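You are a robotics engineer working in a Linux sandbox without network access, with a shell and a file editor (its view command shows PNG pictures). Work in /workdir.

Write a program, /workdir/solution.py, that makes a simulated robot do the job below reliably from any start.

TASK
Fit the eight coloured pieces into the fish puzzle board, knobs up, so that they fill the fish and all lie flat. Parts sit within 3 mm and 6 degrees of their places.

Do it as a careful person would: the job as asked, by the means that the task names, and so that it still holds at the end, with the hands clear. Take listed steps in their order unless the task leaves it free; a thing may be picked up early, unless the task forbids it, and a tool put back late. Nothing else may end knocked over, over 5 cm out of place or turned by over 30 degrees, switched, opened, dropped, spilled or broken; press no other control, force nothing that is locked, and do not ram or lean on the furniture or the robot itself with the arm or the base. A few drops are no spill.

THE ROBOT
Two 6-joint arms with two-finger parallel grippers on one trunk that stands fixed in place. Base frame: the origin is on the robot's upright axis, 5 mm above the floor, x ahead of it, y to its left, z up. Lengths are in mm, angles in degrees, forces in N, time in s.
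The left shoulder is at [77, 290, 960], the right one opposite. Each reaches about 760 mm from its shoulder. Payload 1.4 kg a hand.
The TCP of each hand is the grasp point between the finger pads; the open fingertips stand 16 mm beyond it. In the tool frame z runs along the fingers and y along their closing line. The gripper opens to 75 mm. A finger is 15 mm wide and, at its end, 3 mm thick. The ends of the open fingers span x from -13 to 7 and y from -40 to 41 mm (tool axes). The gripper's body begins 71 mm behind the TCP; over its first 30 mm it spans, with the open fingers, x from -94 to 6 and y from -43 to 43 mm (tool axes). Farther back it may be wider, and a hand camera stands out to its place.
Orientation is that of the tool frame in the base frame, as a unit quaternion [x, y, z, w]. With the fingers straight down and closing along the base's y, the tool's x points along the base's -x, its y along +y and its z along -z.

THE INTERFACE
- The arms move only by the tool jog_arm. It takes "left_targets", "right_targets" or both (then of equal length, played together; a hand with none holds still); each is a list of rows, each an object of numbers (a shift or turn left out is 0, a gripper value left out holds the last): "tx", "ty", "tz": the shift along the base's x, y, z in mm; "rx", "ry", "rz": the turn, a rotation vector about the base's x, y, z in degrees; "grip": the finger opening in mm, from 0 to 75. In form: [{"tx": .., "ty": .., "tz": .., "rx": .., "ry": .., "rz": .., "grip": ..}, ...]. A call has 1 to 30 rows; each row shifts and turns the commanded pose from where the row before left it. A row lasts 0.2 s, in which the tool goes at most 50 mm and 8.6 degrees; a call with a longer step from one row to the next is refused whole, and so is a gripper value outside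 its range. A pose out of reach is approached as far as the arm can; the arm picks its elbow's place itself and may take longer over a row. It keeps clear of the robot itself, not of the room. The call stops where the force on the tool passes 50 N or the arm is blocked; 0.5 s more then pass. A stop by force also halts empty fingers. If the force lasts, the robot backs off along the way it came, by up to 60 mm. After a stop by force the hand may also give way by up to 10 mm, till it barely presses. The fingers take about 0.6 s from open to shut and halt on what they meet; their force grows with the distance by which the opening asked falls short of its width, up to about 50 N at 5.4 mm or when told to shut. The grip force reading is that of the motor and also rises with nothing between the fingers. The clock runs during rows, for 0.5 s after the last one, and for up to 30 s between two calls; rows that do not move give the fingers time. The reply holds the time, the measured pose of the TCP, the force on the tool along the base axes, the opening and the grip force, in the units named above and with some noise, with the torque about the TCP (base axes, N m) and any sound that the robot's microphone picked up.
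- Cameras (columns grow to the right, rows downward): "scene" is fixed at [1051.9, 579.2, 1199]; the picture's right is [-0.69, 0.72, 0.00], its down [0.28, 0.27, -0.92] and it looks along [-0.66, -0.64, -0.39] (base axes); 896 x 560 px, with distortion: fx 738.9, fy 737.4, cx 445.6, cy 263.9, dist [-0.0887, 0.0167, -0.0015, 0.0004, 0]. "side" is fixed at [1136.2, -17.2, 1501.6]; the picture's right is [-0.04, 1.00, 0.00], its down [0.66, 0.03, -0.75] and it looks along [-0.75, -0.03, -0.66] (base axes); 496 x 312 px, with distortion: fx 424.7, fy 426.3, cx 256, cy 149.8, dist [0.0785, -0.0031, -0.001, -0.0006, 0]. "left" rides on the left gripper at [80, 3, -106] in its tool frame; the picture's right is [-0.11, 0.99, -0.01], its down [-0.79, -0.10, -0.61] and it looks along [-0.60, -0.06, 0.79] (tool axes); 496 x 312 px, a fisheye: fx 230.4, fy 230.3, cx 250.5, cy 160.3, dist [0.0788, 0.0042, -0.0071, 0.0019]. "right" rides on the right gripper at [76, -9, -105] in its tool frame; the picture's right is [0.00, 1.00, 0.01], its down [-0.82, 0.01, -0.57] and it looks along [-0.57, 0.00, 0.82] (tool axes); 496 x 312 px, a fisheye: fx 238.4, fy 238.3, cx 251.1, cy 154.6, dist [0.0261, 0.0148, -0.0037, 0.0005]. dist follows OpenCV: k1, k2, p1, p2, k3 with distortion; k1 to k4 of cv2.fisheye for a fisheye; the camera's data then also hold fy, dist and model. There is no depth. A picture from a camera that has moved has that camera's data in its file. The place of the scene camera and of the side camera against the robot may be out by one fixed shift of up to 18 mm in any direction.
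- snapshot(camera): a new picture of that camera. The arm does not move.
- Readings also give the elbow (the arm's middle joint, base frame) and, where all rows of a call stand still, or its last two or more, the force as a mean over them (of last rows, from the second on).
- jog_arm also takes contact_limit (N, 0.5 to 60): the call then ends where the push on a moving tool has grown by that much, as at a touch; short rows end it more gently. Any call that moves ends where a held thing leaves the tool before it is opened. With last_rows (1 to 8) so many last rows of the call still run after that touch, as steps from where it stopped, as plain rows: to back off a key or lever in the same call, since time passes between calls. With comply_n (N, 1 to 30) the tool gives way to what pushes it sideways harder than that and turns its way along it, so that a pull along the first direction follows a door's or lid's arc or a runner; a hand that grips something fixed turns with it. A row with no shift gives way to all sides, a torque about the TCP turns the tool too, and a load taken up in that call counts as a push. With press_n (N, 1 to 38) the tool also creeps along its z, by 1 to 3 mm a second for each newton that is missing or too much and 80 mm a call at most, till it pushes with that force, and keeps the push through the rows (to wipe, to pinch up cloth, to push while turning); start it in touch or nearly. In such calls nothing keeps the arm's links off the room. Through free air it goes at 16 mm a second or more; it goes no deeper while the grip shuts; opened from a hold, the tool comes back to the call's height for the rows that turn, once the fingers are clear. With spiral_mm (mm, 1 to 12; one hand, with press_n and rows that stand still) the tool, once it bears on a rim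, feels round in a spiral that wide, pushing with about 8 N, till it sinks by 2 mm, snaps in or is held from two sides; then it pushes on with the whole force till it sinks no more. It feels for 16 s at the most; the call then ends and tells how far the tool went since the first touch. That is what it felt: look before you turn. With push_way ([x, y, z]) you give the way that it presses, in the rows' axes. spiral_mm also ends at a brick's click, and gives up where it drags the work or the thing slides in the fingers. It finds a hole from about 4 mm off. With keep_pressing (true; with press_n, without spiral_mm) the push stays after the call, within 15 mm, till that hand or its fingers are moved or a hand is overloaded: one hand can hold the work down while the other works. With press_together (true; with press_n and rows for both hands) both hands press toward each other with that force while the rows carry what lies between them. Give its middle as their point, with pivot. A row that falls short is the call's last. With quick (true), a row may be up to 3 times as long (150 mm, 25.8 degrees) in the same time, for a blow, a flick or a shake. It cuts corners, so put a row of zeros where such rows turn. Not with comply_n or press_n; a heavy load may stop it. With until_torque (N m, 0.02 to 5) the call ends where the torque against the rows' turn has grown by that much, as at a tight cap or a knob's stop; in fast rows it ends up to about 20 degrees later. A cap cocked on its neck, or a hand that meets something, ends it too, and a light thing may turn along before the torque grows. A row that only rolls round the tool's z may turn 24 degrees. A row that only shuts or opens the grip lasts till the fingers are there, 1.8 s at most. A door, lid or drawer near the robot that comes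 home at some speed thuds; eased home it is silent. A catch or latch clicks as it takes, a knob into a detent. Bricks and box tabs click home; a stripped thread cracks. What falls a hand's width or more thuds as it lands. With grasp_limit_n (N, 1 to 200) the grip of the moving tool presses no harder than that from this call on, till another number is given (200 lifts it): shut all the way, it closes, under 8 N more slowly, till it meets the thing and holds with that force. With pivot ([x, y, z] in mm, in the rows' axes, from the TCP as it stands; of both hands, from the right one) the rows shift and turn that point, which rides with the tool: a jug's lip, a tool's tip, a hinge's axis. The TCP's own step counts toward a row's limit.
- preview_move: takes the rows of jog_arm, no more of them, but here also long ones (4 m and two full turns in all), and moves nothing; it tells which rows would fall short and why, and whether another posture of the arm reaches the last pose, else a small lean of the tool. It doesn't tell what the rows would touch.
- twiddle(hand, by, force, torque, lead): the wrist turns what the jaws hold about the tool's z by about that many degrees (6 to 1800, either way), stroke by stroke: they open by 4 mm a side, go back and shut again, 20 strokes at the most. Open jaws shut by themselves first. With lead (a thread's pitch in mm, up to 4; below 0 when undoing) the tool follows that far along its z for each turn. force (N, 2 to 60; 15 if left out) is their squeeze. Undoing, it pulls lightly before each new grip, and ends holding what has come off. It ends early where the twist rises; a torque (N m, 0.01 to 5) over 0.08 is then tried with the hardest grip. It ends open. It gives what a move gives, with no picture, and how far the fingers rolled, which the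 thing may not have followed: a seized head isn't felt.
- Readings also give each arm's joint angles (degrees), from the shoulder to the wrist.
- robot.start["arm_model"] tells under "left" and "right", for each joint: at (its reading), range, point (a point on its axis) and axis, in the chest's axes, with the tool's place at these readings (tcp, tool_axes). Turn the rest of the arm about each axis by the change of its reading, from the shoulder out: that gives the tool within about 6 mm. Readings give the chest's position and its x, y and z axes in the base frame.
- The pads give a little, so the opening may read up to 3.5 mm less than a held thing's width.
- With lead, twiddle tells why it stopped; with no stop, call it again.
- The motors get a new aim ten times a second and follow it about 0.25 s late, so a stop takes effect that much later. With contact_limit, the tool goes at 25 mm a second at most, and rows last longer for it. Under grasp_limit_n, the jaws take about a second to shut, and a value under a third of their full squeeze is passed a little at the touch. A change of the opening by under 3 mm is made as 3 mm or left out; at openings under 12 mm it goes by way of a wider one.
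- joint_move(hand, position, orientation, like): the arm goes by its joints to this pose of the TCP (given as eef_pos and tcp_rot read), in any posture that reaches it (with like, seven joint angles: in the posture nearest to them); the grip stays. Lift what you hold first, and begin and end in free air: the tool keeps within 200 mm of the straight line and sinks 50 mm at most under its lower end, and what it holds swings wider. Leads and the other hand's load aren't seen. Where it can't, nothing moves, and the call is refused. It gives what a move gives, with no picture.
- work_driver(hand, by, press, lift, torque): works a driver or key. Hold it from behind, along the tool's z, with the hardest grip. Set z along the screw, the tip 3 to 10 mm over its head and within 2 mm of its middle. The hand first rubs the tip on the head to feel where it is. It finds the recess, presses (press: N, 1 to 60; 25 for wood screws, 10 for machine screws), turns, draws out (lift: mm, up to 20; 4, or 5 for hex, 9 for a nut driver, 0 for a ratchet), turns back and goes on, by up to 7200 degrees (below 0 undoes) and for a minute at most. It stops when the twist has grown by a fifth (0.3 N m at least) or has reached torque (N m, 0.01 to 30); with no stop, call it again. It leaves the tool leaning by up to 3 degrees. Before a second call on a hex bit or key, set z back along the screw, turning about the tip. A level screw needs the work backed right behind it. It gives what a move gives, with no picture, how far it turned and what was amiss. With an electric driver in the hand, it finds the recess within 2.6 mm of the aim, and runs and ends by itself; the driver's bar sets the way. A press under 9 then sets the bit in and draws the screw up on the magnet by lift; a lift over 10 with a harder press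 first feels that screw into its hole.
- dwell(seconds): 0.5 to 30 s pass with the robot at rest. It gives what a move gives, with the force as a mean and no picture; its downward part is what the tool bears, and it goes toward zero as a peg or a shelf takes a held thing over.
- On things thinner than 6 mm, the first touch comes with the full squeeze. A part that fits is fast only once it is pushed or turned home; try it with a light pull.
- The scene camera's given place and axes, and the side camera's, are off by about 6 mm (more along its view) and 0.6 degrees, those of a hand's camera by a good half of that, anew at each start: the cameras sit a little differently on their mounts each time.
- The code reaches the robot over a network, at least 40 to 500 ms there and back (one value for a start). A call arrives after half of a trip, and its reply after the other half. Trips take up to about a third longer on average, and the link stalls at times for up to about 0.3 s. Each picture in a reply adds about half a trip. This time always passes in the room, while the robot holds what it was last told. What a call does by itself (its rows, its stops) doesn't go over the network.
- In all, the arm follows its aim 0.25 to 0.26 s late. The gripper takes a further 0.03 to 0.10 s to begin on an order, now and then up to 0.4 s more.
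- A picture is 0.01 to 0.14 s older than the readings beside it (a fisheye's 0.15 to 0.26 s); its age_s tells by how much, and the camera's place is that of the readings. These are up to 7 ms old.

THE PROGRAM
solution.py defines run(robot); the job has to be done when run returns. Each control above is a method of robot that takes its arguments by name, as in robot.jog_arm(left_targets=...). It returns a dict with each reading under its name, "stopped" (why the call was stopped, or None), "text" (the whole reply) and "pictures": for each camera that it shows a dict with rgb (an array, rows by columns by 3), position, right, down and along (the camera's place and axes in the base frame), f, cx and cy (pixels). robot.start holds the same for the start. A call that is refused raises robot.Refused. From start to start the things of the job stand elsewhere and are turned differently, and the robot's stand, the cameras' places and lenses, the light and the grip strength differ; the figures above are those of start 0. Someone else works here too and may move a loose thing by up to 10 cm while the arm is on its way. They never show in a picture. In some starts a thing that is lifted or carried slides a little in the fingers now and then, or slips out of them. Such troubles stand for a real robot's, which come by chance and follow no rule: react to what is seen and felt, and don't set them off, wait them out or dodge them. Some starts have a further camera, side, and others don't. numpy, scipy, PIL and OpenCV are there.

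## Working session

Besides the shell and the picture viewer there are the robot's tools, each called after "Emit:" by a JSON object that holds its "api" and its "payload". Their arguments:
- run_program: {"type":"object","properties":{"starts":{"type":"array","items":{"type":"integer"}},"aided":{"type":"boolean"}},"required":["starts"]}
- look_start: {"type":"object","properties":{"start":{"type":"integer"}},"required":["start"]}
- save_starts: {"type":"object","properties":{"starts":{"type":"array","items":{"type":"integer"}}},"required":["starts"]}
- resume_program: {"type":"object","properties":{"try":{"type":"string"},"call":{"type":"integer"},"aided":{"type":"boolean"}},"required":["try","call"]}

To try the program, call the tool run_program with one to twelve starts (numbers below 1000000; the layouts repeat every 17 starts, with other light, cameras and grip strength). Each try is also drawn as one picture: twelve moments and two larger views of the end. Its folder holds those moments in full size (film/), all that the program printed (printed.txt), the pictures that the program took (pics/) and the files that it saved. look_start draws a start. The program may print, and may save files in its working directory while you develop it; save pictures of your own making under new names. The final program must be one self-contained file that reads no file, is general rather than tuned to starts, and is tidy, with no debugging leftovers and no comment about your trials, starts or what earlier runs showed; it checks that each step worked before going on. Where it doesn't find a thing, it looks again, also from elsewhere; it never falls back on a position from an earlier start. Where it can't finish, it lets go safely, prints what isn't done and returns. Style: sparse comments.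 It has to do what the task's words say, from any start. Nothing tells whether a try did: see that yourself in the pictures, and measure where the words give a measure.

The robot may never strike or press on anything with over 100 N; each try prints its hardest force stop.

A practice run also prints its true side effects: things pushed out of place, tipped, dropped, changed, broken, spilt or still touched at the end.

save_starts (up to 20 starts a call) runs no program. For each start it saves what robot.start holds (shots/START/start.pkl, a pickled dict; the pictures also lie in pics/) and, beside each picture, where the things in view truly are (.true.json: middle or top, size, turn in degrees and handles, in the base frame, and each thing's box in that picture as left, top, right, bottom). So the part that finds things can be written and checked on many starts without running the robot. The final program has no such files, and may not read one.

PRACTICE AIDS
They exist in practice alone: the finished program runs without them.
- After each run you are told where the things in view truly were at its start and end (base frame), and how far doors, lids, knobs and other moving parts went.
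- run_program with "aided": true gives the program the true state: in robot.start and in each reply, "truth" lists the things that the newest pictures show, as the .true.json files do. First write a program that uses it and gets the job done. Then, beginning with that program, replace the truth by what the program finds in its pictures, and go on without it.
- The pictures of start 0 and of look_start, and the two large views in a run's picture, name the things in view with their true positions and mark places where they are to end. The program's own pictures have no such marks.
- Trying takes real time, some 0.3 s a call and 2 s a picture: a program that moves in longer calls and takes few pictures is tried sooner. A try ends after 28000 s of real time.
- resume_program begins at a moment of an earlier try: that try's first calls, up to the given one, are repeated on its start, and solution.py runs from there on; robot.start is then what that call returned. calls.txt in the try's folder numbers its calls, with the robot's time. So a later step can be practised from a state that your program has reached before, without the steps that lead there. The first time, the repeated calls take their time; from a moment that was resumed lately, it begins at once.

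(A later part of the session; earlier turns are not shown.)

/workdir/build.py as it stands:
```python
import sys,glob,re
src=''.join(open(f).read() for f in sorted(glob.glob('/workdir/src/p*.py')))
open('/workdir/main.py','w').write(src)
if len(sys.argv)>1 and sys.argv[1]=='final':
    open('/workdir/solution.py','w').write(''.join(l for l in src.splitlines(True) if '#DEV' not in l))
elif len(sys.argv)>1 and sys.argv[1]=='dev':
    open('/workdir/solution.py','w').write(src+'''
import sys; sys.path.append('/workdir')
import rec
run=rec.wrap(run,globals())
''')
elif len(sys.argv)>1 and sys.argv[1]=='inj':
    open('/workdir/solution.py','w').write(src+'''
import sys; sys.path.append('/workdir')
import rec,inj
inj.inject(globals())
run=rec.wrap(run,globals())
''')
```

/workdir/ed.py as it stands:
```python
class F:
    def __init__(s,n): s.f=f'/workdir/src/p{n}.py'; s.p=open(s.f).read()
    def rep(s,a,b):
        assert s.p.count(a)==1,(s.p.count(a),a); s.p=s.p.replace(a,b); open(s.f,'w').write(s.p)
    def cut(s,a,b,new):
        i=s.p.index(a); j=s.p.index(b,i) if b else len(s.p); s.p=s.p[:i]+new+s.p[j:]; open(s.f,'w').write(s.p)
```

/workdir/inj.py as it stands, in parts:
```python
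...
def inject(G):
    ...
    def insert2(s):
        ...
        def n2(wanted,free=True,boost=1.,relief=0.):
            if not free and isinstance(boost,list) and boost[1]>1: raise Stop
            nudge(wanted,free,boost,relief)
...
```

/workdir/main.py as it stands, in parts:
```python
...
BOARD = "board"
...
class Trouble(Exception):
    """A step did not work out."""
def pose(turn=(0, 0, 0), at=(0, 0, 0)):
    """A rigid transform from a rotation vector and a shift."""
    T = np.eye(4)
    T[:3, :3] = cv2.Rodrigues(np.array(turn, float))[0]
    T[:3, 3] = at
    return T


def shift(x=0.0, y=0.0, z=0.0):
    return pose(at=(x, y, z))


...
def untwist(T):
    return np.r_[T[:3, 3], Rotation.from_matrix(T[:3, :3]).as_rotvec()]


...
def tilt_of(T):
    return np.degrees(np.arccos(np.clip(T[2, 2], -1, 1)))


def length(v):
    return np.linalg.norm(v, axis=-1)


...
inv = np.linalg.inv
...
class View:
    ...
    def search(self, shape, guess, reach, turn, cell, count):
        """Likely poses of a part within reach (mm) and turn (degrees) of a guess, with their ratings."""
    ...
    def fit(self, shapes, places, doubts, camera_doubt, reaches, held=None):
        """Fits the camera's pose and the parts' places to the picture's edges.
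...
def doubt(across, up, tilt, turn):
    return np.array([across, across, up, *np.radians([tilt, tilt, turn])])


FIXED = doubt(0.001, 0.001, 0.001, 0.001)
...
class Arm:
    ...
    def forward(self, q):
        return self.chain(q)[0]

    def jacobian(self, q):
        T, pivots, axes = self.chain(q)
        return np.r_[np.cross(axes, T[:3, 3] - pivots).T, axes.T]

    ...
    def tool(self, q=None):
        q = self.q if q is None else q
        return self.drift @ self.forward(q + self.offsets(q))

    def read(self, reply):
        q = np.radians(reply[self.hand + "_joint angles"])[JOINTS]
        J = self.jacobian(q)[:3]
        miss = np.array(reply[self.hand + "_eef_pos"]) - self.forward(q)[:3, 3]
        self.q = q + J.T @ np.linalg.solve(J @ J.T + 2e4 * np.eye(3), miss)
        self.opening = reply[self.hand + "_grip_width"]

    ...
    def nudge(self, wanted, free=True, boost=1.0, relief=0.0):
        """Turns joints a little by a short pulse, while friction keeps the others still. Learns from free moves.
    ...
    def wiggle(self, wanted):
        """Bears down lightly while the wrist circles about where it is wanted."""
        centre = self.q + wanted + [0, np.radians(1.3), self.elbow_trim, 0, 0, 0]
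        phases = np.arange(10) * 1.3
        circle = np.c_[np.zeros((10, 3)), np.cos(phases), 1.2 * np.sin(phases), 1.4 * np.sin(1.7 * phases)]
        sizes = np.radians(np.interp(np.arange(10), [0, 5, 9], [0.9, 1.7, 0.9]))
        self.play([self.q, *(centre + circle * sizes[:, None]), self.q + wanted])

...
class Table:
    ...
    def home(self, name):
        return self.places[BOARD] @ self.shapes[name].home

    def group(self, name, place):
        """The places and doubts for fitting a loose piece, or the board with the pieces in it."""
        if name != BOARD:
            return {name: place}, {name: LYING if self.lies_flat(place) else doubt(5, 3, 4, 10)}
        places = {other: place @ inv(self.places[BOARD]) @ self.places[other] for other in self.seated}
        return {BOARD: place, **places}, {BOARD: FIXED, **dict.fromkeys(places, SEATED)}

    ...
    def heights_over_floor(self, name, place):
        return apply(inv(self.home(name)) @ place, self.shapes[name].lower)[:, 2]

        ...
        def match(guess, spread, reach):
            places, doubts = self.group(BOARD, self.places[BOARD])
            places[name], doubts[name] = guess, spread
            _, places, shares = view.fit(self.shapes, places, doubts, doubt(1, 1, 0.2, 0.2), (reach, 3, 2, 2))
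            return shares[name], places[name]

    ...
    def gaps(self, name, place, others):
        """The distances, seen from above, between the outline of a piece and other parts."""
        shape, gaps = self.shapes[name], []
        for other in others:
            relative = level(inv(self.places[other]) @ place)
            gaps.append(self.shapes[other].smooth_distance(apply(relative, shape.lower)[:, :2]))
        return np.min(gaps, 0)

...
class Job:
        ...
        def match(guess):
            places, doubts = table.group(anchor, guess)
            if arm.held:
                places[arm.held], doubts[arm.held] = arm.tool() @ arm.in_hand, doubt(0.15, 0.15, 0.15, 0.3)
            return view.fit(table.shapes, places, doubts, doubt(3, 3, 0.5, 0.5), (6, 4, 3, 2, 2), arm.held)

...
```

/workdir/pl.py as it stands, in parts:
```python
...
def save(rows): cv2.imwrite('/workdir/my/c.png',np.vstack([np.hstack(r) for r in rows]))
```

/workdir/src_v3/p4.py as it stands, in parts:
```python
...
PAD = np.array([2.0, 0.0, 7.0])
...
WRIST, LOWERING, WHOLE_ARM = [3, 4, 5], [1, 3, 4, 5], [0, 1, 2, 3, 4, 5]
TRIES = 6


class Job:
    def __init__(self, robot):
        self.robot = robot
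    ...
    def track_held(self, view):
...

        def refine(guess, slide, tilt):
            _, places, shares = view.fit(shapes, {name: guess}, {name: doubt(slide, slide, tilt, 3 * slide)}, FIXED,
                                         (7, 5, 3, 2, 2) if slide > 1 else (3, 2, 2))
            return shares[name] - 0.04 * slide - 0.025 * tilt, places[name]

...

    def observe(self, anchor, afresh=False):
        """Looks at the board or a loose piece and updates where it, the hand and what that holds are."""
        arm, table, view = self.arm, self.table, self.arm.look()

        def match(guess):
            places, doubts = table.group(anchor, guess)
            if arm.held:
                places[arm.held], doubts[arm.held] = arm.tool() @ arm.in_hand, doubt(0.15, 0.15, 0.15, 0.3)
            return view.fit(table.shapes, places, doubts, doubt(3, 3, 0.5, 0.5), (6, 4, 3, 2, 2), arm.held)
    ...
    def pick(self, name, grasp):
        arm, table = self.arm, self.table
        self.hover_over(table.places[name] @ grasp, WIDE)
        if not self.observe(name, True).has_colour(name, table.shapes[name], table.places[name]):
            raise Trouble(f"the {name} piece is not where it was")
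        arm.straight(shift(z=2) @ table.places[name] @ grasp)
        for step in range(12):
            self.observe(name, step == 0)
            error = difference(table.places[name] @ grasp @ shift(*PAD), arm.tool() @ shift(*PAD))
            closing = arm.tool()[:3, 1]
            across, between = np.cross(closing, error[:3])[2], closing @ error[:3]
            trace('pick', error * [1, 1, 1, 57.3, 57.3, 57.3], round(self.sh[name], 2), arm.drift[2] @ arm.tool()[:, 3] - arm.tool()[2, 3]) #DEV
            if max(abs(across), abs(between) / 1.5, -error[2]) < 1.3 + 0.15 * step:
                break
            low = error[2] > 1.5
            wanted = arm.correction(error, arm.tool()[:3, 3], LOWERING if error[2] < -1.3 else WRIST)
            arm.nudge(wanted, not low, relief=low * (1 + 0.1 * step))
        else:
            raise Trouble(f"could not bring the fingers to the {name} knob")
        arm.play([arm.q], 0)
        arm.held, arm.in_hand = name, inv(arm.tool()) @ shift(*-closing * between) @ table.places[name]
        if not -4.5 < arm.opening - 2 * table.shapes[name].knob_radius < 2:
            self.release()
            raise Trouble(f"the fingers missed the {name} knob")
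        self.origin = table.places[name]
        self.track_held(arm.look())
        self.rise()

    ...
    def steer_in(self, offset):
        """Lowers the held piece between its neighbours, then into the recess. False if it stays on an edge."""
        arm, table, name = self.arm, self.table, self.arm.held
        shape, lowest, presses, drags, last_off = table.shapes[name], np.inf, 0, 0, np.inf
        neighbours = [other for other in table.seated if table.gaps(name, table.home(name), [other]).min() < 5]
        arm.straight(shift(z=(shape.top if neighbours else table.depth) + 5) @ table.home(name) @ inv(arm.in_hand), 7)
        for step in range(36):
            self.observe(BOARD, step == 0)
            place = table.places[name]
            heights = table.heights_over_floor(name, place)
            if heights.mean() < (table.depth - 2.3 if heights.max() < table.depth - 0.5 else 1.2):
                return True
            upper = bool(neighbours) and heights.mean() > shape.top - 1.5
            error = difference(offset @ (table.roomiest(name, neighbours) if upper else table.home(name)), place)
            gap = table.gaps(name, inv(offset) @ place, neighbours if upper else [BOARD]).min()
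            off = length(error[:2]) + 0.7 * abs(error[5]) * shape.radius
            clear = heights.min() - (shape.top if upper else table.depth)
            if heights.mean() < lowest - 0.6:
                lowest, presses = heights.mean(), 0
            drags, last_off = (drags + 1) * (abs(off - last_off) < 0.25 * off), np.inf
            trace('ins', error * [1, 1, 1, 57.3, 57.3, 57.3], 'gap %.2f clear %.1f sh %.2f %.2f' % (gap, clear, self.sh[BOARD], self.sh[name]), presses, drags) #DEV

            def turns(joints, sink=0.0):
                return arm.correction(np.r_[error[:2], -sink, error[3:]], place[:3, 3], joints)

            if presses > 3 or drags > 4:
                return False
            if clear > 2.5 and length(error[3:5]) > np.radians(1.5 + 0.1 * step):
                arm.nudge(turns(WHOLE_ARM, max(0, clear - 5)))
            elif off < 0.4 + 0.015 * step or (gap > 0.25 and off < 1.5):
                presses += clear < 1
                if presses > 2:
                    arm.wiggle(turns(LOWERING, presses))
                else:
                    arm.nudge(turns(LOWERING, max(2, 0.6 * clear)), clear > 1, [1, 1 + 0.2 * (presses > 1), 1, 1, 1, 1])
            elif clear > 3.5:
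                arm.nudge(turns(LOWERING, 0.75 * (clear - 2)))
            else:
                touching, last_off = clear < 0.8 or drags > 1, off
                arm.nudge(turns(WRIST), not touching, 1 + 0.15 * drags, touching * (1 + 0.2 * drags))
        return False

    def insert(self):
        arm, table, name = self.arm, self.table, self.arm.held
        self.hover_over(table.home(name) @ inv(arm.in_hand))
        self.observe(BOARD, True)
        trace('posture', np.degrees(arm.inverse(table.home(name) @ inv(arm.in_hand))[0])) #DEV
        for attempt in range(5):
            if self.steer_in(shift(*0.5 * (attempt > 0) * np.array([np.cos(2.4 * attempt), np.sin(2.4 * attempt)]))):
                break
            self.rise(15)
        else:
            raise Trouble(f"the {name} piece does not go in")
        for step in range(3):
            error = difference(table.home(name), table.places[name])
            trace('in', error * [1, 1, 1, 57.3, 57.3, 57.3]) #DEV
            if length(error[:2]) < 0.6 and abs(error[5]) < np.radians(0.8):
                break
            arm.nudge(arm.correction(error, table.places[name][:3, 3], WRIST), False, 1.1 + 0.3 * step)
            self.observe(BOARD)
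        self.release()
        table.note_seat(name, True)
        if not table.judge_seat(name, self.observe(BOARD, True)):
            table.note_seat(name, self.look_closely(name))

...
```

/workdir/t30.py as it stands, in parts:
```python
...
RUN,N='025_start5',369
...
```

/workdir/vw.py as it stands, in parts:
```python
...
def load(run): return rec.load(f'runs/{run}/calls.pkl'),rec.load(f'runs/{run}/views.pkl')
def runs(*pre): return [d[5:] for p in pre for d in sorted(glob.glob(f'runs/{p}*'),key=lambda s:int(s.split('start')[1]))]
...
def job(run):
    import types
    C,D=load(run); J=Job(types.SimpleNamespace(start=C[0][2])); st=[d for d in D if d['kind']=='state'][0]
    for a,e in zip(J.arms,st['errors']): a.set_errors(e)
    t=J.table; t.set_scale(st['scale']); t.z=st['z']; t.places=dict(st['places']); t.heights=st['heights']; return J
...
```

```bash
cd /workdir; cat > t31.py <<'E'
from vw import *
np.set_printoptions(suppress=True,precision=2,linewidth=200)
for run in runs('025'):
    J=job(run); C,D=load(run); X=[];Y=[]
    for d in D:
        if d['kind']=='nudge':
            a=J.arms[d['hand']=='right']; r=C[d['n']][2]; a.read(r)
            qc=d['q']+[0,-np.radians(d['relief']),d['trim'],0,0,0]+d['wanted']
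            w=np.r_[np.array(r[a.hand+'_force'])/1000,r[a.hand+'_torque']]
            X.append(qc-a.q); Y.append(a.jacobian(a.q).T@w)
    X,Y=np.array(X),np.array(Y)
    print(run,len(X),'K',np.array([np.polyfit(X[:,i],Y[:,i],1)[0] for i in range(6)]),'r',np.array([np.corrcoef(X[:,i],Y[:,i])[0,1] for i in range(6)]),np.degrees(X.std(0)))
E
python t31.py
```

```text
025_start3 189 K [ -8.37  -6.41  59.81 -75.41  -3.09   0.35] r [-0.03 -0.12  0.12 -0.34 -0.05  0.  ] [0.05 0.56 0.1  0.19 0.09 0.07]
025_start5 215 K [  18.45    1.49   21.07 -110.96   -8.54    2.35] r [ 0.05  0.03  0.04 -0.41 -0.15  0.02] [0.05 0.61 0.11 0.18 0.1  0.08]
025_start11 285 K [  6.73 -21.05 -24.32  -5.36  -6.47  -2.37] r [ 0.03 -0.35 -0.09 -0.05 -0.2  -0.04] [0.07 0.62 0.18 0.38 0.18 0.1 ]
025_start12 267 K [-27.32 -54.83 -40.15 -16.71  -3.08  -3.62] r [-0.06 -0.44 -0.17 -0.08 -0.16 -0.03] [0.06 0.47 0.29 0.23 0.28 0.07]
025_start13 91 K [-11.39   0.07 175.56 -68.99  -7.6   -1.13] r [-0.04  0.    0.26 -0.28 -0.08 -0.01] [0.04 0.37 0.06 0.13 0.06 0.06]
025_start14 116 K [-37.27   2.21 -31.73 -19.3    6.67  -4.69] r [-0.19  0.05 -0.08 -0.09  0.08 -0.09] [0.06 0.42 0.09 0.13 0.06 0.07]
```

```bash
cd /workdir && cat > t32.py <<'E'
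from vw import *
import re,sys
np.set_printoptions(suppress=True,precision=2,linewidth=200)
X=[]
for run in runs('019','020','025'):
    if run in('019_start2','020_start28'): continue
    C,D=load(run); J=job(run); L={}
    for l in open(f'runs/{run}/trace.txt'):
        m=re.match(r'\[(\d+)\] (ins|in) \[(.*?)\](?: gap (\S+) clear (\S+))?',l)
        if m: L[int(m.group(1))]=(np.array(m.group(3).split(),float),float(m.group(4) or 9),float(m.group(5) or -9))
    for d in D:
        n=d['n']
        if d['kind']=='nudge' and d['wanted'][1]>0 and n-1 in L and n+1 in L and d['wanted'][0]==0:
            a=J.arms[d['hand']=='right']; Jc=a.jacobian(d['q']); mv=L[n-1][0][:3]-L[n+1][0][:3]
            out=(a.forward(d['q'])[:3,3]-a.pivots[0])*[1,1,0]; out/=length(out); R=np.array([out,np.cross([0,0,1],out),[0,0,1]])
            X.append(np.r_[np.degrees(d['got']-d['wanted']),Jc[2],L[n-1][2],L[n+1][2],R@mv,R@(Jc[:3]@d['got']),R@(Jc[:3]@d['wanted']),np.degrees(d['A'][1]),np.degrees(d['wanted'][1])])
X=np.array(X); np.save('my/press.npy',X)
bl=(X[:,12]<1)&(X[:,16]>-.8); fr=(X[:,12]>1.5)&(X[:,13]>1.2); sk=(X[:,12]<1)&(X[:,16]<-1.5)
for k,m in ('blocked',bl),('free',fr),('sank',sk):
    x=X[m]; print(k,len(x),'dq',x[:,:6].mean(0),x[:,:6].std(0)); print('  seen-wanted',(x[:,14:17]-x[:,20:23]).mean(0),(x[:,14:17]-x[:,20:23]).std(0),'seen-read',(x[:,14:17]-x[:,17:20]).mean(0),(x[:,14:17]-x[:,17:20]).std(0),'A',x[:,23].mean())
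    for i in 2,3,4: print('   j',i,'Jz',x[:,6+i].mean().round(),x[:,6+i].std().round(),'slope/100mm',(np.polyfit(x[:,6+i],x[:,i],1)*[100,1]),'r',np.corrcoef(x[:,6+i],x[:,i])[0,1].round(2))
E
python t32.py
```

```text
blocked 127 dq [ 0.01 -0.18 -0.02  0.04  0.    0.01] [0.05 0.06 0.11 0.17 0.06 0.06]
  seen-wanted [0.5  0.03 1.91] [0.9  0.43 0.43] seen-read [0.07 0.   0.4 ] [0.66 0.56 0.43] A 2.4775743874923317
   j 2 Jz -249.0 40.0 slope/100mm [-0.01 -0.03] r -0.02
   j 3 Jz -11.0 37.0 slope/100mm [0.05 0.05] r 0.11
   j 4 Jz -15.0 36.0 slope/100mm [-0.01 -0.  ] r -0.05
free 336 dq [ 0.   -0.13 -0.01  0.05  0.21  0.  ] [0.07 0.16 0.15 0.23 0.28 0.08]
  seen-wanted [ 0.24 -0.56  1.38] [0.99 0.78 1.42] seen-read [-0.04 -0.04 -0.06] [0.28 0.67 0.29] A 2.7720771873638927
   j 2 Jz -257.0 31.0 slope/100mm [0.01 0.02] r 0.02
   j 3 Jz -15.0 28.0 slope/100mm [0.01 0.05] r 0.01
   j 4 Jz 31.0 53.0 slope/100mm [0.35 0.1 ] r 0.65
sank 218 dq [ 0.    0.14 -0.   -0.01  0.01  0.01] [0.05 0.17 0.16 0.17 0.07 0.06]
  seen-wanted [-0.43 -0.03 -0.92] [0.75 0.48 1.11] seen-read [-0.1  -0.05  0.15] [0.54 0.62 0.32] A 2.3036921931923438
   j 2 Jz -233.0 41.0 slope/100mm [-0.03 -0.06] r -0.07
   j 3 Jz 1.0 34.0 slope/100mm [-0.02 -0.01] r -0.04
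   j 4 Jz -9.0 36.0 slope/100mm [-0.    0.01] r -0.0
```

```bash
cd /workdir && cat > t33.py <<'E'
from vw import *
import re,sys
np.set_printoptions(suppress=True,precision=2,linewidth=200)
X=[]
for run in runs(*sys.argv[1:]):
    if run in('019_start2','020_start28'): continue
    C,D=load(run); J=job(run); t=J.table
    V={d['n']:d for d in D if d['kind']=='view'}; N={d['n']:d for d in D if d['kind']=='nudge'}
    rests=[];ins=[];steps=0
    for n,d in V.items():
        name=d['held']
        if not name or BOARD not in d['places']:
            if rests and ins: X.append((np.median(rests[-3:]),*np.mean(ins,0),steps))
            rests=[];ins=[];steps=0; continue
        steps+=1
        t.places=d['places']; p=t.places[name]; h=t.heights_over_floor(name,p); top=t.shapes[name].top
        los=p[:3,3]-d['camera'][:3,3]; los/=length(los); hz=los[:2]/length(los[:2])
        if h.mean()<t.depth-2.3: e=(p-t.home(name))[:2,3]; ins.append((e@hz,np.cross(np.r_[hz,0],np.r_[e,0])[2],np.degrees(np.arccos(-los[2]))))
        elif n-2 in V and n-1 in N and N[n-1]['wanted'][1]>0 and V[n-2]['held']:
            h0=(inv(V[n-2]['places'][BOARD])@V[n-2]['places'][name])[2,3]-(inv(t.places[BOARD])@p)[2,3]
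            nb=[k for k in t.places if k not in(BOARD,name)]
            if h0<.4 and not N[n-1]['learn']:
                up=nb and h.mean()>top-2.5
                if up: h=h[t.gaps(name,p,nb)<2.5]
                if len(h): lv=top if up else t.depth; rests.append(np.median(h)-lv)
X=np.array(X); print(len(X),'rest dz',np.percentile(X[:,0],[0,5,25,50,75,95,100]),'along',X[:,1].mean(),X[:,1].std(),'across',X[:,2].std())
pred=-X[:,0]*np.tan(np.radians(X[:,3])); print(np.polyfit(pred,X[:,1],1),np.corrcoef(pred,X[:,1])[0,1],np.percentile(X[:,3],[5,50,95]))
E
python t33.py 019 020 025
```

```text
48 rest dz [-1.93 -1.66 -0.64  0.01  0.52  1.35  1.76] along -0.24514644095936 0.45295105330538976 across 0.43842220687733713
[ 0.06 -0.24] 0.12803694427166 [23.65 42.66 58.74]
```

```bash
cd /workdir && python - <<'E'
from vw import *
np.set_printoptions(suppress=True,precision=2,linewidth=200)
J=job('025_start5'); a=J.arms[0]; C,D=load('026_start5'); V={d['n']:d for d in D if d['kind']=='view'}; k=0
for d in D:
    n=d['n']
    if d['kind']=='nudge' and d['wanted'][1]>0 and not d['learn'] and n+1 in V:
        p=[inv(V[m]['places'][BOARD])@V[m]['places']['red'] for m in(n-1,n+1)]
        if k<14: print(n,np.degrees(d['wanted']),np.degrees(d['got']),'A %.1f trim %.2f'%(np.degrees(d['A'][1]),np.degrees(d['trim'])),(p[1]-p[0])[:3,3])
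        k+=1; q=d['q']
print(V[n-1]['places'][BOARD][:3,:3].T@a.jacobian(q)[:3] if n-1 in V else J.table.places[BOARD][:3,:3].T@a.jacobian(q)[:3])
E
```

```text
22 [ 0.    0.24  0.   -0.17 -0.09 -0.19] [-0.02  0.08  0.   -0.39 -0.09 -0.1 ] A 2.2 trim -0.24 [-0.83  1.32  0.15]
39 [ 0.    0.25  0.   -0.12  0.12  0.13] [-0.03  0.07  0.04 -0.05  0.01  0.01] A 2.2 trim -0.24 [-0.13 -0.01 -0.13]
64 [ 0.    0.25  0.   -0.2   0.    0.23] [ 0.03  0.14 -0.06 -0.03  0.03  0.2 ] A 2.2 trim -0.21 [-0.01  0.1  -0.77]
121 [ 0.    0.25  0.   -0.25 -0.   -0.  ] [ 0.03  0.09 -0.02 -0.21 -0.01  0.  ] A 2.2 trim -0.21 [-0.96  0.76  0.07]
134 [ 0.    0.25  0.   -0.17  0.06 -0.  ] [ 0.04  0.11 -0.02 -0.13 -0.01  0.01] A 2.2 trim -0.21 [-0.44  0.35 -0.28]
151 [ 0.    0.24  0.   -0.13 -0.    0.  ] [-0.01 -0.    0.24 -0.46  0.    0.01] A 2.2 trim -0.18 [-0.76  0.59 -0.74]
166 [ 0.    0.24  0.   -0.15  0.06  0.28] [ 0.03 -0.01  0.07 -0.27  0.09  0.1 ] A 2.2 trim -0.16 [-1.39  0.43  0.13]
199 [ 0.    0.24  0.   -0.14  0.    0.13] [ 0.06  0.01  0.11 -0.49  0.01  0.1 ] A 2.2 trim -0.19 [-1.66  1.42  0.03]
210 [ 0.    0.25  0.   -0.24 -0.   -0.  ] [-0.03  0.07 -0.03 -0.42 -0.09  0.  ] A 2.2 trim -0.19 [-1.09  0.93  0.21]
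247 [ 0.    0.24  0.   -0.16  0.    0.13] [ 0.14  0.24  0.01 -0.01 -0.01  0.2 ] A 2.2 trim -0.19 [ 0.51 -0.18 -1.89]
278 [ 0.    0.25  0.   -0.25  0.    0.  ] [-0.06  0.16  0.01 -0.43 -0.01  0.01] A 2.2 trim -0.19 [-1.25  1.   -0.58]
301 [ 0.    0.25  0.   -0.25 -0.   -0.  ] [-0.    0.04  0.03 -0.49  0.   -0.  ] A 2.2 trim -0.29 [-1.54  1.22 -0.39]
310 [ 0.    0.24  0.   -0.   -0.    0.  ] [ 0.01  0.19 -0.07  0.04 -0.   -0.01] A 2.2 trim -0.29 [ 0.15 -0.15 -0.42]
331 [ 0.    0.24  0.   -0.12 -0.04  0.13] [ 0.04  0.08  0.04 -0.3  -0.18  0.1 ] A 2.2 trim -0.29 [-0.71  1.44 -0.02]
[[ 324.55  117.19  219.27  190.05 -108.5   -15.49]
 [ 383.4   -95.66 -178.98 -155.13 -131.38   41.2 ]
 [   0.   -482.29 -253.56   -4.16   -8.92    0.3 ]]
```

```bash
cd /workdir; cat > e4.py <<'E'
from ed import F
f=F(4)
f.cut('        def refine(guess, slide, tilt):','    def observe','''        def refine(guess, slide, tilt, penalty):
            _, places, shares = view.fit(shapes, {name: guess}, {name: doubt(slide, slide, tilt, 3 * slide)}, FIXED,
                                         (7, 5, 3, 2, 2) if slide > 1 else (3, 2, 2))
            return shares[name] - penalty, places[name]

        expected = arm.tool() @ arm.in_hand #DEV
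        matches = [refine(arm.tool() @ arm.in_hand, 0.2, 0.2, 0)]
        for swing, tilt, penalty in SWINGS:
            swung = arm.tool() @ shift(*PAD) @ pose((0, np.radians(swing), 0)) @ shift(*-PAD) @ arm.in_hand
            guesses = [swung] + [place for _, place in view.search(shapes[name], swung, 10, 30, 1, 3)]
            matches += [refine(guess, 2, tilt, penalty) for guess in guesses]
            share, place = max(matches, key=score)
            if share > 0.68 or matches[0][0] > 0.55:
                break
        trace('held', name, round(share, 2), np.argmax([m[0] for m in matches]), untwist(inv(expected) @ place) * [1, 1, 1, 57.3, 57.3, 57.3], arm.opening) #DEV
        if share > 0.48:
            arm.in_hand = inv(arm.tool()) @ place

''')
f.rep('TRIES = 6\n','''TRIES = 6

# How a piece may have moved in the fingers: its swing, the doubt about its tilt, and how unlikely that is.
SWINGS = (0, 0.25, 0.1), (0, 4, 0.17), (15, 4, 0.22), (-15, 4, 0.22), (30, 4, 0.3), (-30, 4, 0.3)
''')
f.rep("if max(abs(across), abs(between) / 1.5, -error[2]) < 1.3 + 0.15 * step:","if max(abs(across), abs(between) / 1.5, -error[2], error[2] - 0.5) < 1.3 + 0.12 * step:")
f.rep("LOWERING if error[2] < -1.3 else WRIST)","WRIST if -1.3 < error[2] < 1.8 else LOWERING)")
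f.rep("arm.nudge(wanted, not low, relief=low * (1 + 0.1 * step))","arm.nudge(wanted, not low, relief=low * (1.0 * (wanted[1] == 0) + 0.1 * step))")
f.rep("shape, lowest, presses, drags, last_off = table.shapes[name], np.inf, 0, 0, np.inf","shape, lowest, last_off = table.shapes[name], np.inf, np.inf\n        presses = stalls = drags = 0")
f.rep('''                lowest, presses = heights.mean(), 0
''','''                lowest, presses, stalls = heights.mean(), 0, 0
            if stalls > 3 and heights.mean() < lowest + 0.8:
                clear = min(clear, 0)
''')
f.cut('''            elif off < 0.4 + 0.015 * step''','''            else:
                touching, last_off''','''            elif off < 0.4 + 0.015 * step or (gap > 0.25 and off < 1.5 / (1 + presses)) or clear > 3.5:
                stalls, presses = stalls + 1, presses + (clear < 1)
                if clear >= 1:
                    arm.nudge(np.maximum(turns(LOWERING, np.interp(clear, [1, 2, 5, 10], [1, 2, 2.5, 6])), LEAST_DROP))
                elif presses < 3:
                    arm.nudge(PRESS, False, 0.8 + 0.2 * presses)
                else:
                    arm.wiggle(PRESS * presses / 2)
''')
f.rep("arm.nudge(np.maximum(turns(LOWERING, np.interp(clear, [1, 2, 5, 10], [1, 2, 2.5, 6])), LEAST_DROP))","arm.nudge(turns(LOWERING, np.interp(clear, [1, 2, 5, 10], [1.3, 2, 2.5, 6])))")
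f.rep("TRIES = 6\n","PRESS = np.radians([0, 0.25, 0, 0, 0, 0])\nTRIES = 6\n")
f.rep('''        trace('posture\'''','''        if self.clearest[name] < 0.4 or tilt_of(table.places[name]) > 15:
            raise Trouble(f"the {name} piece hangs askew in the fingers")
        trace('posture\'''')
f.rep("for attempt in range(5):","for attempt in range(4):")
f.rep("shift(*0.5 * (attempt > 0) * np.array([np.cos(2.4 * attempt), np.sin(2.4 * attempt)]))","shift(*0.6 * (attempt > 0) * np.array([np.cos(2.1 * attempt), np.sin(2.1 * attempt)]))")
E
python e4.py; sed -i 's/if not free and isinstance(boost,list) and boost\[1\]>1: raise Stop/if wanted is G["PRESS"] and boost>1.1: raise Stop/' inj.py; python build.py inj; sed -n '/def steer_in/,/def insert/p' src/p4.py | grep -v DEV
```

```text
    def steer_in(self, offset):
        """Lowers the held piece between its neighbours, then into the recess. False if it stays on an edge."""
        arm, table, name = self.arm, self.table, self.arm.held
        shape, lowest, last_off = table.shapes[name], np.inf, np.inf
        presses = stalls = drags = 0
        neighbours = [other for other in table.seated if table.gaps(name, table.home(name), [other]).min() < 5]
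        arm.straight(shift(z=(shape.top if neighbours else table.depth) + 5) @ table.home(name) @ inv(arm.in_hand), 7)
        for step in range(36):
            self.observe(BOARD, step == 0)
            place = table.places[name]
            heights = table.heights_over_floor(name, place)
            if heights.mean() < (table.depth - 2.3 if heights.max() < table.depth - 0.5 else 1.2):
                return True
            upper = bool(neighbours) and heights.mean() > shape.top - 1.5
            error = difference(offset @ (table.roomiest(name, neighbours) if upper else table.home(name)), place)
            gap = table.gaps(name, inv(offset) @ place, neighbours if upper else [BOARD]).min()
            off = length(error[:2]) + 0.7 * abs(error[5]) * shape.radius
            clear = heights.min() - (shape.top if upper else table.depth)
            if heights.mean() < lowest - 0.6:
                lowest, presses, stalls = heights.mean(), 0, 0
            if stalls > 3 and heights.mean() < lowest + 0.8:
                clear = min(clear, 0)
            drags, last_off = (drags + 1) * (abs(off - last_off) < 0.25 * off), np.inf

            def turns(joints, sink=0.0):
                return arm.correction(np.r_[error[:2], -sink, error[3:]], place[:3, 3], joints)

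            if presses > 3 or drags > 4:
                return False
            if clear > 2.5 and length(error[3:5]) > np.radians(1.5 + 0.1 * step):
                arm.nudge(turns(WHOLE_ARM, max(0, clear - 5)))
            elif off < 0.4 + 0.015 * step or (gap > 0.25 and off < 1.5 / (1 + presses)) or clear > 3.5:
                stalls, presses = stalls + 1, presses + (clear < 1)
                if clear >= 1:
                    arm.nudge(turns(LOWERING, np.interp(clear, [1, 2, 5, 10], [1.3, 2, 2.5, 6])))
                elif presses < 3:
                    arm.nudge(PRESS, False, 0.8 + 0.2 * presses)
                else:
                    arm.wiggle(PRESS * presses / 2)
            else:
                touching, last_off = clear < 0.8 or drags > 1, off
                arm.nudge(turns(WRIST), not touching, 1 + 0.15 * drags, touching * (1 + 0.2 * drags))
        return False

    def insert(self):
```

Emit:
{"api": "run_program", "payload": {"starts": [11,12,14,9], "aided": true}}

```text
start 11: the program ran to its end; ended at 1858 s after 1179 calls; force stops 0; side effects: none; picture: runs/027_start11/film.png
truly, at the start (base frame, mm): fish puzzle board middle [469.0, -118.0, 769.0], turned 4.0 degrees; yellow puzzle piece middle [521.0, -393.0, 773.0], turned 48.0 degrees; teal puzzle piece middle [377.0, 178.0, 773.0], turned 173.0 degrees; white puzzle piece middle [418.0, -409.0, 773.0], turned -39.0 degrees; orange puzzle piece middle [389.0, 38.0, 773.0], turned 108.0 degrees; blue puzzle piece middle [540.0, -307.0, 773.0], turned -91.0 degrees; red puzzle piece middle [368.0, -312.0, 773.0], turned 75.0 degrees; green puzzle piece middle [590.0, 59.0, 773.0], turned -40.0 degrees; purple puzzle piece middle [422.0, 432.0,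 773.0], turned 8.0 degrees; flat table carton first short flap middle [617.0, 211.0, 822.0], turned to -0.0 degrees (shut 0.0, open 110.0); flat table carton back long flap middle [607.0, 280.0, 827.0], turned to -0.0 degrees (shut 0.0, open 110.0); flat table carton front long flap middle [654.0, 271.0, 827.0], turned to -0.0 degrees (shut 0.0, open 110.0); flat table carton middle [630.0, 276.0, 790.0], turned 78.0 degrees; flat table carton second short flap middle [644.0, 340.0, 822.0], turned to -0.0 degrees (shut 0.0, open 110.0)
truly, at the end (base frame, mm): fish puzzle board middle [467.0, -119.0, 769.0], turned 4.0 degrees; yellow puzzle piece middle [378.0, -124.0, 788.0], turned 4.0 degrees; teal puzzle piece middle [417.0, -96.0, 788.0], turned 4.0 degrees; white puzzle piece middle [424.0, -137.0, 788.0], turned 3.0 degrees; orange puzzle piece middle [463.0, -119.0, 788.0], turned 3.0 degrees; blue puzzle piece middle [505.0, -116.0, 788.0], turned 4.0 degrees; red puzzle piece middle [556.0, -113.0, 797.0], turned 4.0 degrees; green puzzle piece middle [459.0, -65.0, 788.0], turned 3.0 degrees; purple puzzle piece middle [473.0, -172.0, 788.0], turned 3.0 degrees; flat table carton back long flap middle [607.0, 280.0, 827.0], turned to -0.0 degrees (shut 0.0, open 110.0); tall table carton first short flap middle [650.0, 493.0, 907.0], turned to -0.0 degrees (shut 0.0, open 110.0); flat table carton second short flap middle [644.0, 340.0, 822.0], turned to -0.0 degrees (shut 0.0, open 110.0); flat table carton first short flap middle [617.0, 211.0, 822.0], turned to -0.0 degrees (shut 0.0, open 110.0); tall table carton back long flap middle [676.0, 544.0, 912.0], turned to -0.0 degrees (shut 0.0, open 110.0); flat table carton middle [630.0, 276.0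, 790.0], turned 78.0 degrees; flat table carton front long flap middle [654.0, 271.0, 827.0], turned to -0.0 degrees (shut 0.0, open 110.0)
truly, parts that move: flat table carton first short flap turns from 0 (shut) to 110 (open) degrees: -0 at the start, -0 to -0 on the way, -0 at the end; flat table carton back long flap turns from 0 (shut) to 110 (open) degrees: -0 at the start, -0 to -0 on the way, -0 at the end; flat table carton front long flap turns from 0 (shut) to 110 (open) degrees: -0 at the start, -0 to -0 on the way, -0 at the end; flat table carton second short flap turns from 0 (shut) to 110 (open) degrees: -0 at the start, -0 to -0 on the way, -0 at the end; tall table carton first short flap turns from 0 (shut) to 110 (open) degrees: -0 at the start, -0 to -0 on the way, -0 at the end; tall table carton back long flap turns from 0 (shut) to 110 (open) degrees: -0 at the start, -0 to -0 on the way, -0 at the end; tall table carton front long flap turns from 0 (shut) to 110 (open) degrees: -0 at the start, -0 to -0 on the way, -0 at the end
Trying again: the teal piece does not go in.
Trying again: the white piece has slipped out.
Trying again: the purple piece has slipped out.
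Trying again: lost sight of the teal piece.
Not in the board: teal.
calls 1179 clock 1858.4 real 1787 cpu 143

start 12: the program ran to its end; ended at 1414 s after 794 calls; force stops 0; side effects: none; picture: runs/027_start12/film.png
truly, at the start (base frame, mm): fish puzzle board middle [527.0, -152.0, 759.0], turned -85.0 degrees; yellow puzzle piece middle [380.0, 198.0, 762.0], turned 128.0 degrees; teal puzzle piece middle [420.0, -351.0, 762.0], turned 82.0 degrees; white puzzle piece middle [506.0, 276.0, 762.0], turned 24.0 degrees; orange puzzle piece middle [355.0, 47.0, 762.0], turned 13.0 degrees; blue puzzle piece middle [556.0, -356.0, 762.0], turned 76.0 degrees; red puzzle piece middle [456.0, 94.0, 762.0], turned 33.0 degrees; green puzzle piece middle [390.0, -135.0, 762.0], turned -105.0 degrees; purple puzzle piece middle [459.0, -463.0, 762.0], turned -166.0 degrees; flat table carton first short flap middle [633.0, 159.0, 814.0], turned to -0.0 degrees (shut 0.0, open 110.0); flat table carton back long flap middle [615.0, 228.0, 818.0], turned to -0.0 degrees (shut 0.0, open 110.0)
truly, at the end (base frame, mm): fish puzzle board middle [527.0, -152.0, 759.0], turned -84.0 degrees; yellow puzzle piece middle [518.0, -65.0, 777.0], turned -84.0 degrees; teal puzzle piece middle [547.0, -102.0, 777.0], turned -85.0 degrees; white puzzle piece middle [507.0, -110.0, 777.0], turned -84.0 degrees; orange puzzle piece middle [527.0, -147.0, 777.0], turned -85.0 degrees; blue puzzle piece middle [531.0, -188.0, 777.0], turned -85.0 degrees; red puzzle piece middle [535.0, -232.0, 777.0], turned -84.0 degrees; green puzzle piece middle [580.0, -142.0, 777.0], turned -84.0 degrees; purple puzzle piece middle [475.0, -159.0, 777.0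], turned -84.0 degrees; flat table carton back long flap middle [615.0, 228.0, 818.0], turned to -0.0 degrees (shut 0.0, open 110.0); flat table carton second short flap middle [646.0, 293.0, 814.0], turned to -0.0 degrees (shut 0.0, open 110.0); tall table carton back long flap middle [698.0, 420.0, 891.0], turned to -0.0 degrees (shut 0.0, open 110.0)
truly, parts that move: flat table carton first short flap turns from 0 (shut) to 110 (open) degrees: -0 at the start, -0 to -0 on the way, -0 at the end; flat table carton back long flap turns from 0 (shut) to 110 (open) degrees: -0 at the start, -0 to -0 on the way, -0 at the end; flat table carton front long flap turns from 0 (shut) to 110 (open) degrees: -0 at the start, -0 to -0 on the way, -0 at the end; flat table carton second short flap turns from 0 (shut) to 110 (open) degrees: -0 at the start, -0 to -0 on the way, -0 at the end; tall table carton back long flap turns from 0 (shut) to 110 (open) degrees: -0 at the start, -0 to -0 on the way, -0 at the end; tall table carton first short flap turns from 0 (shut) to 110 (open) degrees: -0 at the start, -0 to -0 on the way, -0 at the end; tall table carton front long flap turns from 0 (shut) to 110 (open) degrees: -0 at the start, -0 to -0 on the way, -0 at the end; tall table carton second short flap turns from 0 (shut) to 110 (open) degrees: -0 at the start, -0 to -0 on the way, -0 at the end
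Trying again: the orange piece has slipped out.
Trying again: the green piece has slipped out.
Trying again: the teal piece is not to be seen.
Trying again: the teal piece is not to be seen.
Trying again: the teal piece is not to be seen.
Trying again: the teal piece is not to be seen.
Trying again: the teal piece is not to be seen.
All eight pieces sit flat in the board.
calls 794 clock 1414.2 real 1252 cpu 141

start 14: the program ran to its end; ended at 1049 s after 639 calls; force stops 0; side effects: none; picture: runs/027_start14/film.png
truly, at the start (base frame, mm): fish puzzle board middle [354.0, -141.0, 770.0], turned 7.0 degrees; yellow puzzle piece middle [310.0, 173.0, 774.0], turned 73.0 degrees; teal puzzle piece middle [417.0, 366.0, 774.0], turned 161.0 degrees; white puzzle piece middle [303.0, -307.0, 774.0], turned 44.0 degrees; orange puzzle piece middle [439.0, -295.0, 774.0], turned -108.0 degrees; blue puzzle piece middle [416.0, -393.0, 774.0], turned 133.0 degrees; red puzzle piece middle [285.0, -399.0, 774.0], turned 95.0 degrees; green puzzle piece middle [426.0, 64.0, 774.0], turned 76.0 degrees; purple puzzle piece middle [312.0, 282.0, 774.0], turned -145.0 degrees; flat table carton first short flap middle [525.0, 184.0, 826.0], turned to -0.0 degrees (shut 0.0, open 110.0); flat table carton back long flap middle [516.0, 258.0, 831.0], turned to -0.0 degrees (shut 0.0, open 110.0); flat table carton front long flap middle [566.0, 246.0, 831.0], turned to -0.0 degrees (shut 0.0, open 110.0); flat table carton middle [541.0, 252.0, 791.0], turned 77.0 degrees; carving wrapped in paper middle [648.0, -178.0, 773.0], turned 173.0 degrees; flat table carton second short flap middle [557.0, 320.0, 826.0], turned to -0.0 degrees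 (shut 0.0, open 110.0); dark red pen middle [610.0, 248.0, 765.0], turned 77.0 degrees
truly, at the end (base frame, mm): fish puzzle board middle [354.0, -141.0, 770.0], turned 7.0 degrees; yellow puzzle piece middle [254.0, -153.0, 791.0], turned 6.0 degrees; teal puzzle piece middle [296.0, -119.0, 791.0], turned 7.0 degrees; white puzzle piece middle [307.0, -164.0, 791.0], turned 6.0 degrees; orange puzzle piece middle [349.0, -142.0, 791.0], turned 7.0 degrees; blue puzzle piece middle [395.0, -136.0, 791.0], turned 6.0 degrees; red puzzle piece middle [445.0, -130.0, 791.0], turned 7.0 degrees; green puzzle piece middle [341.0, -81.0, 791.0], turned 6.0 degrees; purple puzzle piece middle [363.0, -200.0, 791.0], turned 7.0 degrees; flat table carton back long flap middle [516.0, 258.0, 831.0], turned to -0.0 degrees (shut 0.0, open 110.0); flat table carton second short flap middle [557.0, 320.0, 826.0], turned to -0.0 degrees (shut 0.0, open 110.0); tall table carton first short flap middle [590.0, 494.0, 895.0], turned to -0.0 degrees (shut 0.0, open 110.0); flat table carton front long flap middle [566.0, 246.0, 831.0], turned to -0.0 degrees (shut 0.0, open 110.0); flat table carton middle [541.0, 252.0, 791.0], turned 77.0 degrees; tall table carton back long flap middle [618.0, 538.0, 900.0], turned to -0.0 degrees (shut 0.0, open 110.0); flat table carton first short flap middle [525.0, 184.0, 826.0], turned to -0.0 degrees (shut 0.0, open 110.0)
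truly, parts that move: flat table carton first short flap turns from 0 (shut) to 110 (open) degrees: -0 at the start, -0 to -0 on the way, -0 at the end; flat table carton back long flap turns from 0 (shut) to 110 (open) degrees: -0 at the start, -0 to -0 on the way, -0 at the end; flat table carton front long flap turns from 0 (shut) to 110 (open) degrees: -0 at the start, -0 to -0 on the way, -0 at the end; flat table carton second short flap turns from 0 (shut) to 110 (open) degrees: -0 at the start, -0 to -0 on the way, -0 at the end; tall table carton first short flap turns from 0 (shut) to 110 (open) degrees: -0 at the start, -0 to -0 on the way, -0 at the end; tall table carton back long flap turns from 0 (shut) to 110 (open) degrees: -0 at the start, -0 to -0 on the way, -0 at the end; tall table carton front long flap turns from 0 (shut) to 110 (open) degrees: -0 at the start, -0 to -0 on the way, -0 at the end; tall table carton second short flap turns from 0 (shut) to 110 (open) degrees: -0 at the start, -0 to -0 on the way, -0 at the end
Trying again: lost sight of the teal piece.
Trying again: the red piece has slipped out.
Trying again: the blue piece is not to be seen.
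Trying again: the blue piece is not to be seen.
Trying again: the purple piece has slipped out.
All eight pieces sit flat in the board.
calls 639 clock 1048.7 real 950 cpu 111

start 9: the program ran to its end; ended at 1045 s after 687 calls; force stops 0; side effects: none; picture: runs/027_start9/film.png
truly, at the start (base frame, mm): fish puzzle board middle [549.0, -202.0, 762.0], turned -89.0 degrees; yellow puzzle piece middle [468.0, 340.0, 766.0], turned 180.0 degrees; teal puzzle piece middle [408.0, -41.0, 766.0], turned -34.0 degrees; white puzzle piece middle [413.0, 43.0, 766.0], turned -1.0 degrees; orange puzzle piece middle [537.0, 18.0, 766.0], turned 71.0 degrees; blue puzzle piece middle [441.0, -444.0, 766.0], turned 147.0 degrees; red puzzle piece middle [392.0, -278.0, 766.0], turned 5.0 degrees; green puzzle piece middle [494.0, 139.0, 766.0], turned -147.0 degrees; purple puzzle piece middle [619.0, -412.0, 766.0], turned 94.0 degrees; tall table carton back long flap middle [733.0, 407.0, 900.0], turned to -0.0 degrees (shut 0.0, open 110.0); tall table carton first short flap middle [741.0, 353.0, 895.0], turned to -0.0 degrees (shut 0.0, open 110.0); flat table carton back long flap middle [671.0, 186.0, 820.0], turned to -0.0 degrees (shut 0.0, open 110.0)
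truly, at the end (base frame, mm): fish puzzle board middle [549.0, -202.0, 762.0], turned -89.0 degrees; yellow puzzle piece middle [547.0, -111.0, 781.0], turned -89.0 degrees; teal puzzle piece middle [573.0, -152.0, 781.0], turned -89.0 degrees; white puzzle piece middle [531.0, -158.0, 781.0], turned -89.0 degrees; orange puzzle piece middle [548.0, -197.0, 781.0], turned -89.0 degrees; blue puzzle piece middle [549.0, -240.0, 781.0], turned -88.0 degrees; red puzzle piece middle [550.0, -286.0, 781.0], turned -89.0 degrees; green puzzle piece middle [610.0, -197.0, 790.0], turned -88.0 degrees; purple puzzle piece middle [495.0, -205.0, 781.0], turned -88.0 degrees
truly, parts that move: tall table carton back long flap turns from 0 (shut) to 110 (open) degrees: -0 at the start, -0 to -0 on the way, -0 at the end; tall table carton first short flap turns from 0 (shut) to 110 (open) degrees: -0 at the start, -0 to -0 on the way, -0 at the end; flat table carton back long flap turns from 0 (shut) to 110 (open) degrees: -0 at the start, -0 to -0 on the way, -0 at the end; flat table carton first short flap turns from 0 (shut) to 110 (open) degrees: -0 at the start, -0 to -0 on the way, -0 at the end; flat table carton front long flap turns from 0 (shut) to 110 (open) degrees: -0 at the start, -0 to -0 on the way, -0 at the end; flat table carton second short flap turns from 0 (shut) to 110 (open) degrees: -0 at the start, -0 to -0 on the way, -0 at the end; tall table carton front long flap turns from 0 (shut) to 110 (open) degrees: -0 at the start, -0 to -0 on the way, -0 at the end
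Trying again: the teal piece has slipped out.
Trying again: the white piece has slipped out.
Trying again: lost sight of the orange piece.
All eight pieces sit flat in the board.
calls 687 clock 1044.7 real 1014 cpu 68
```

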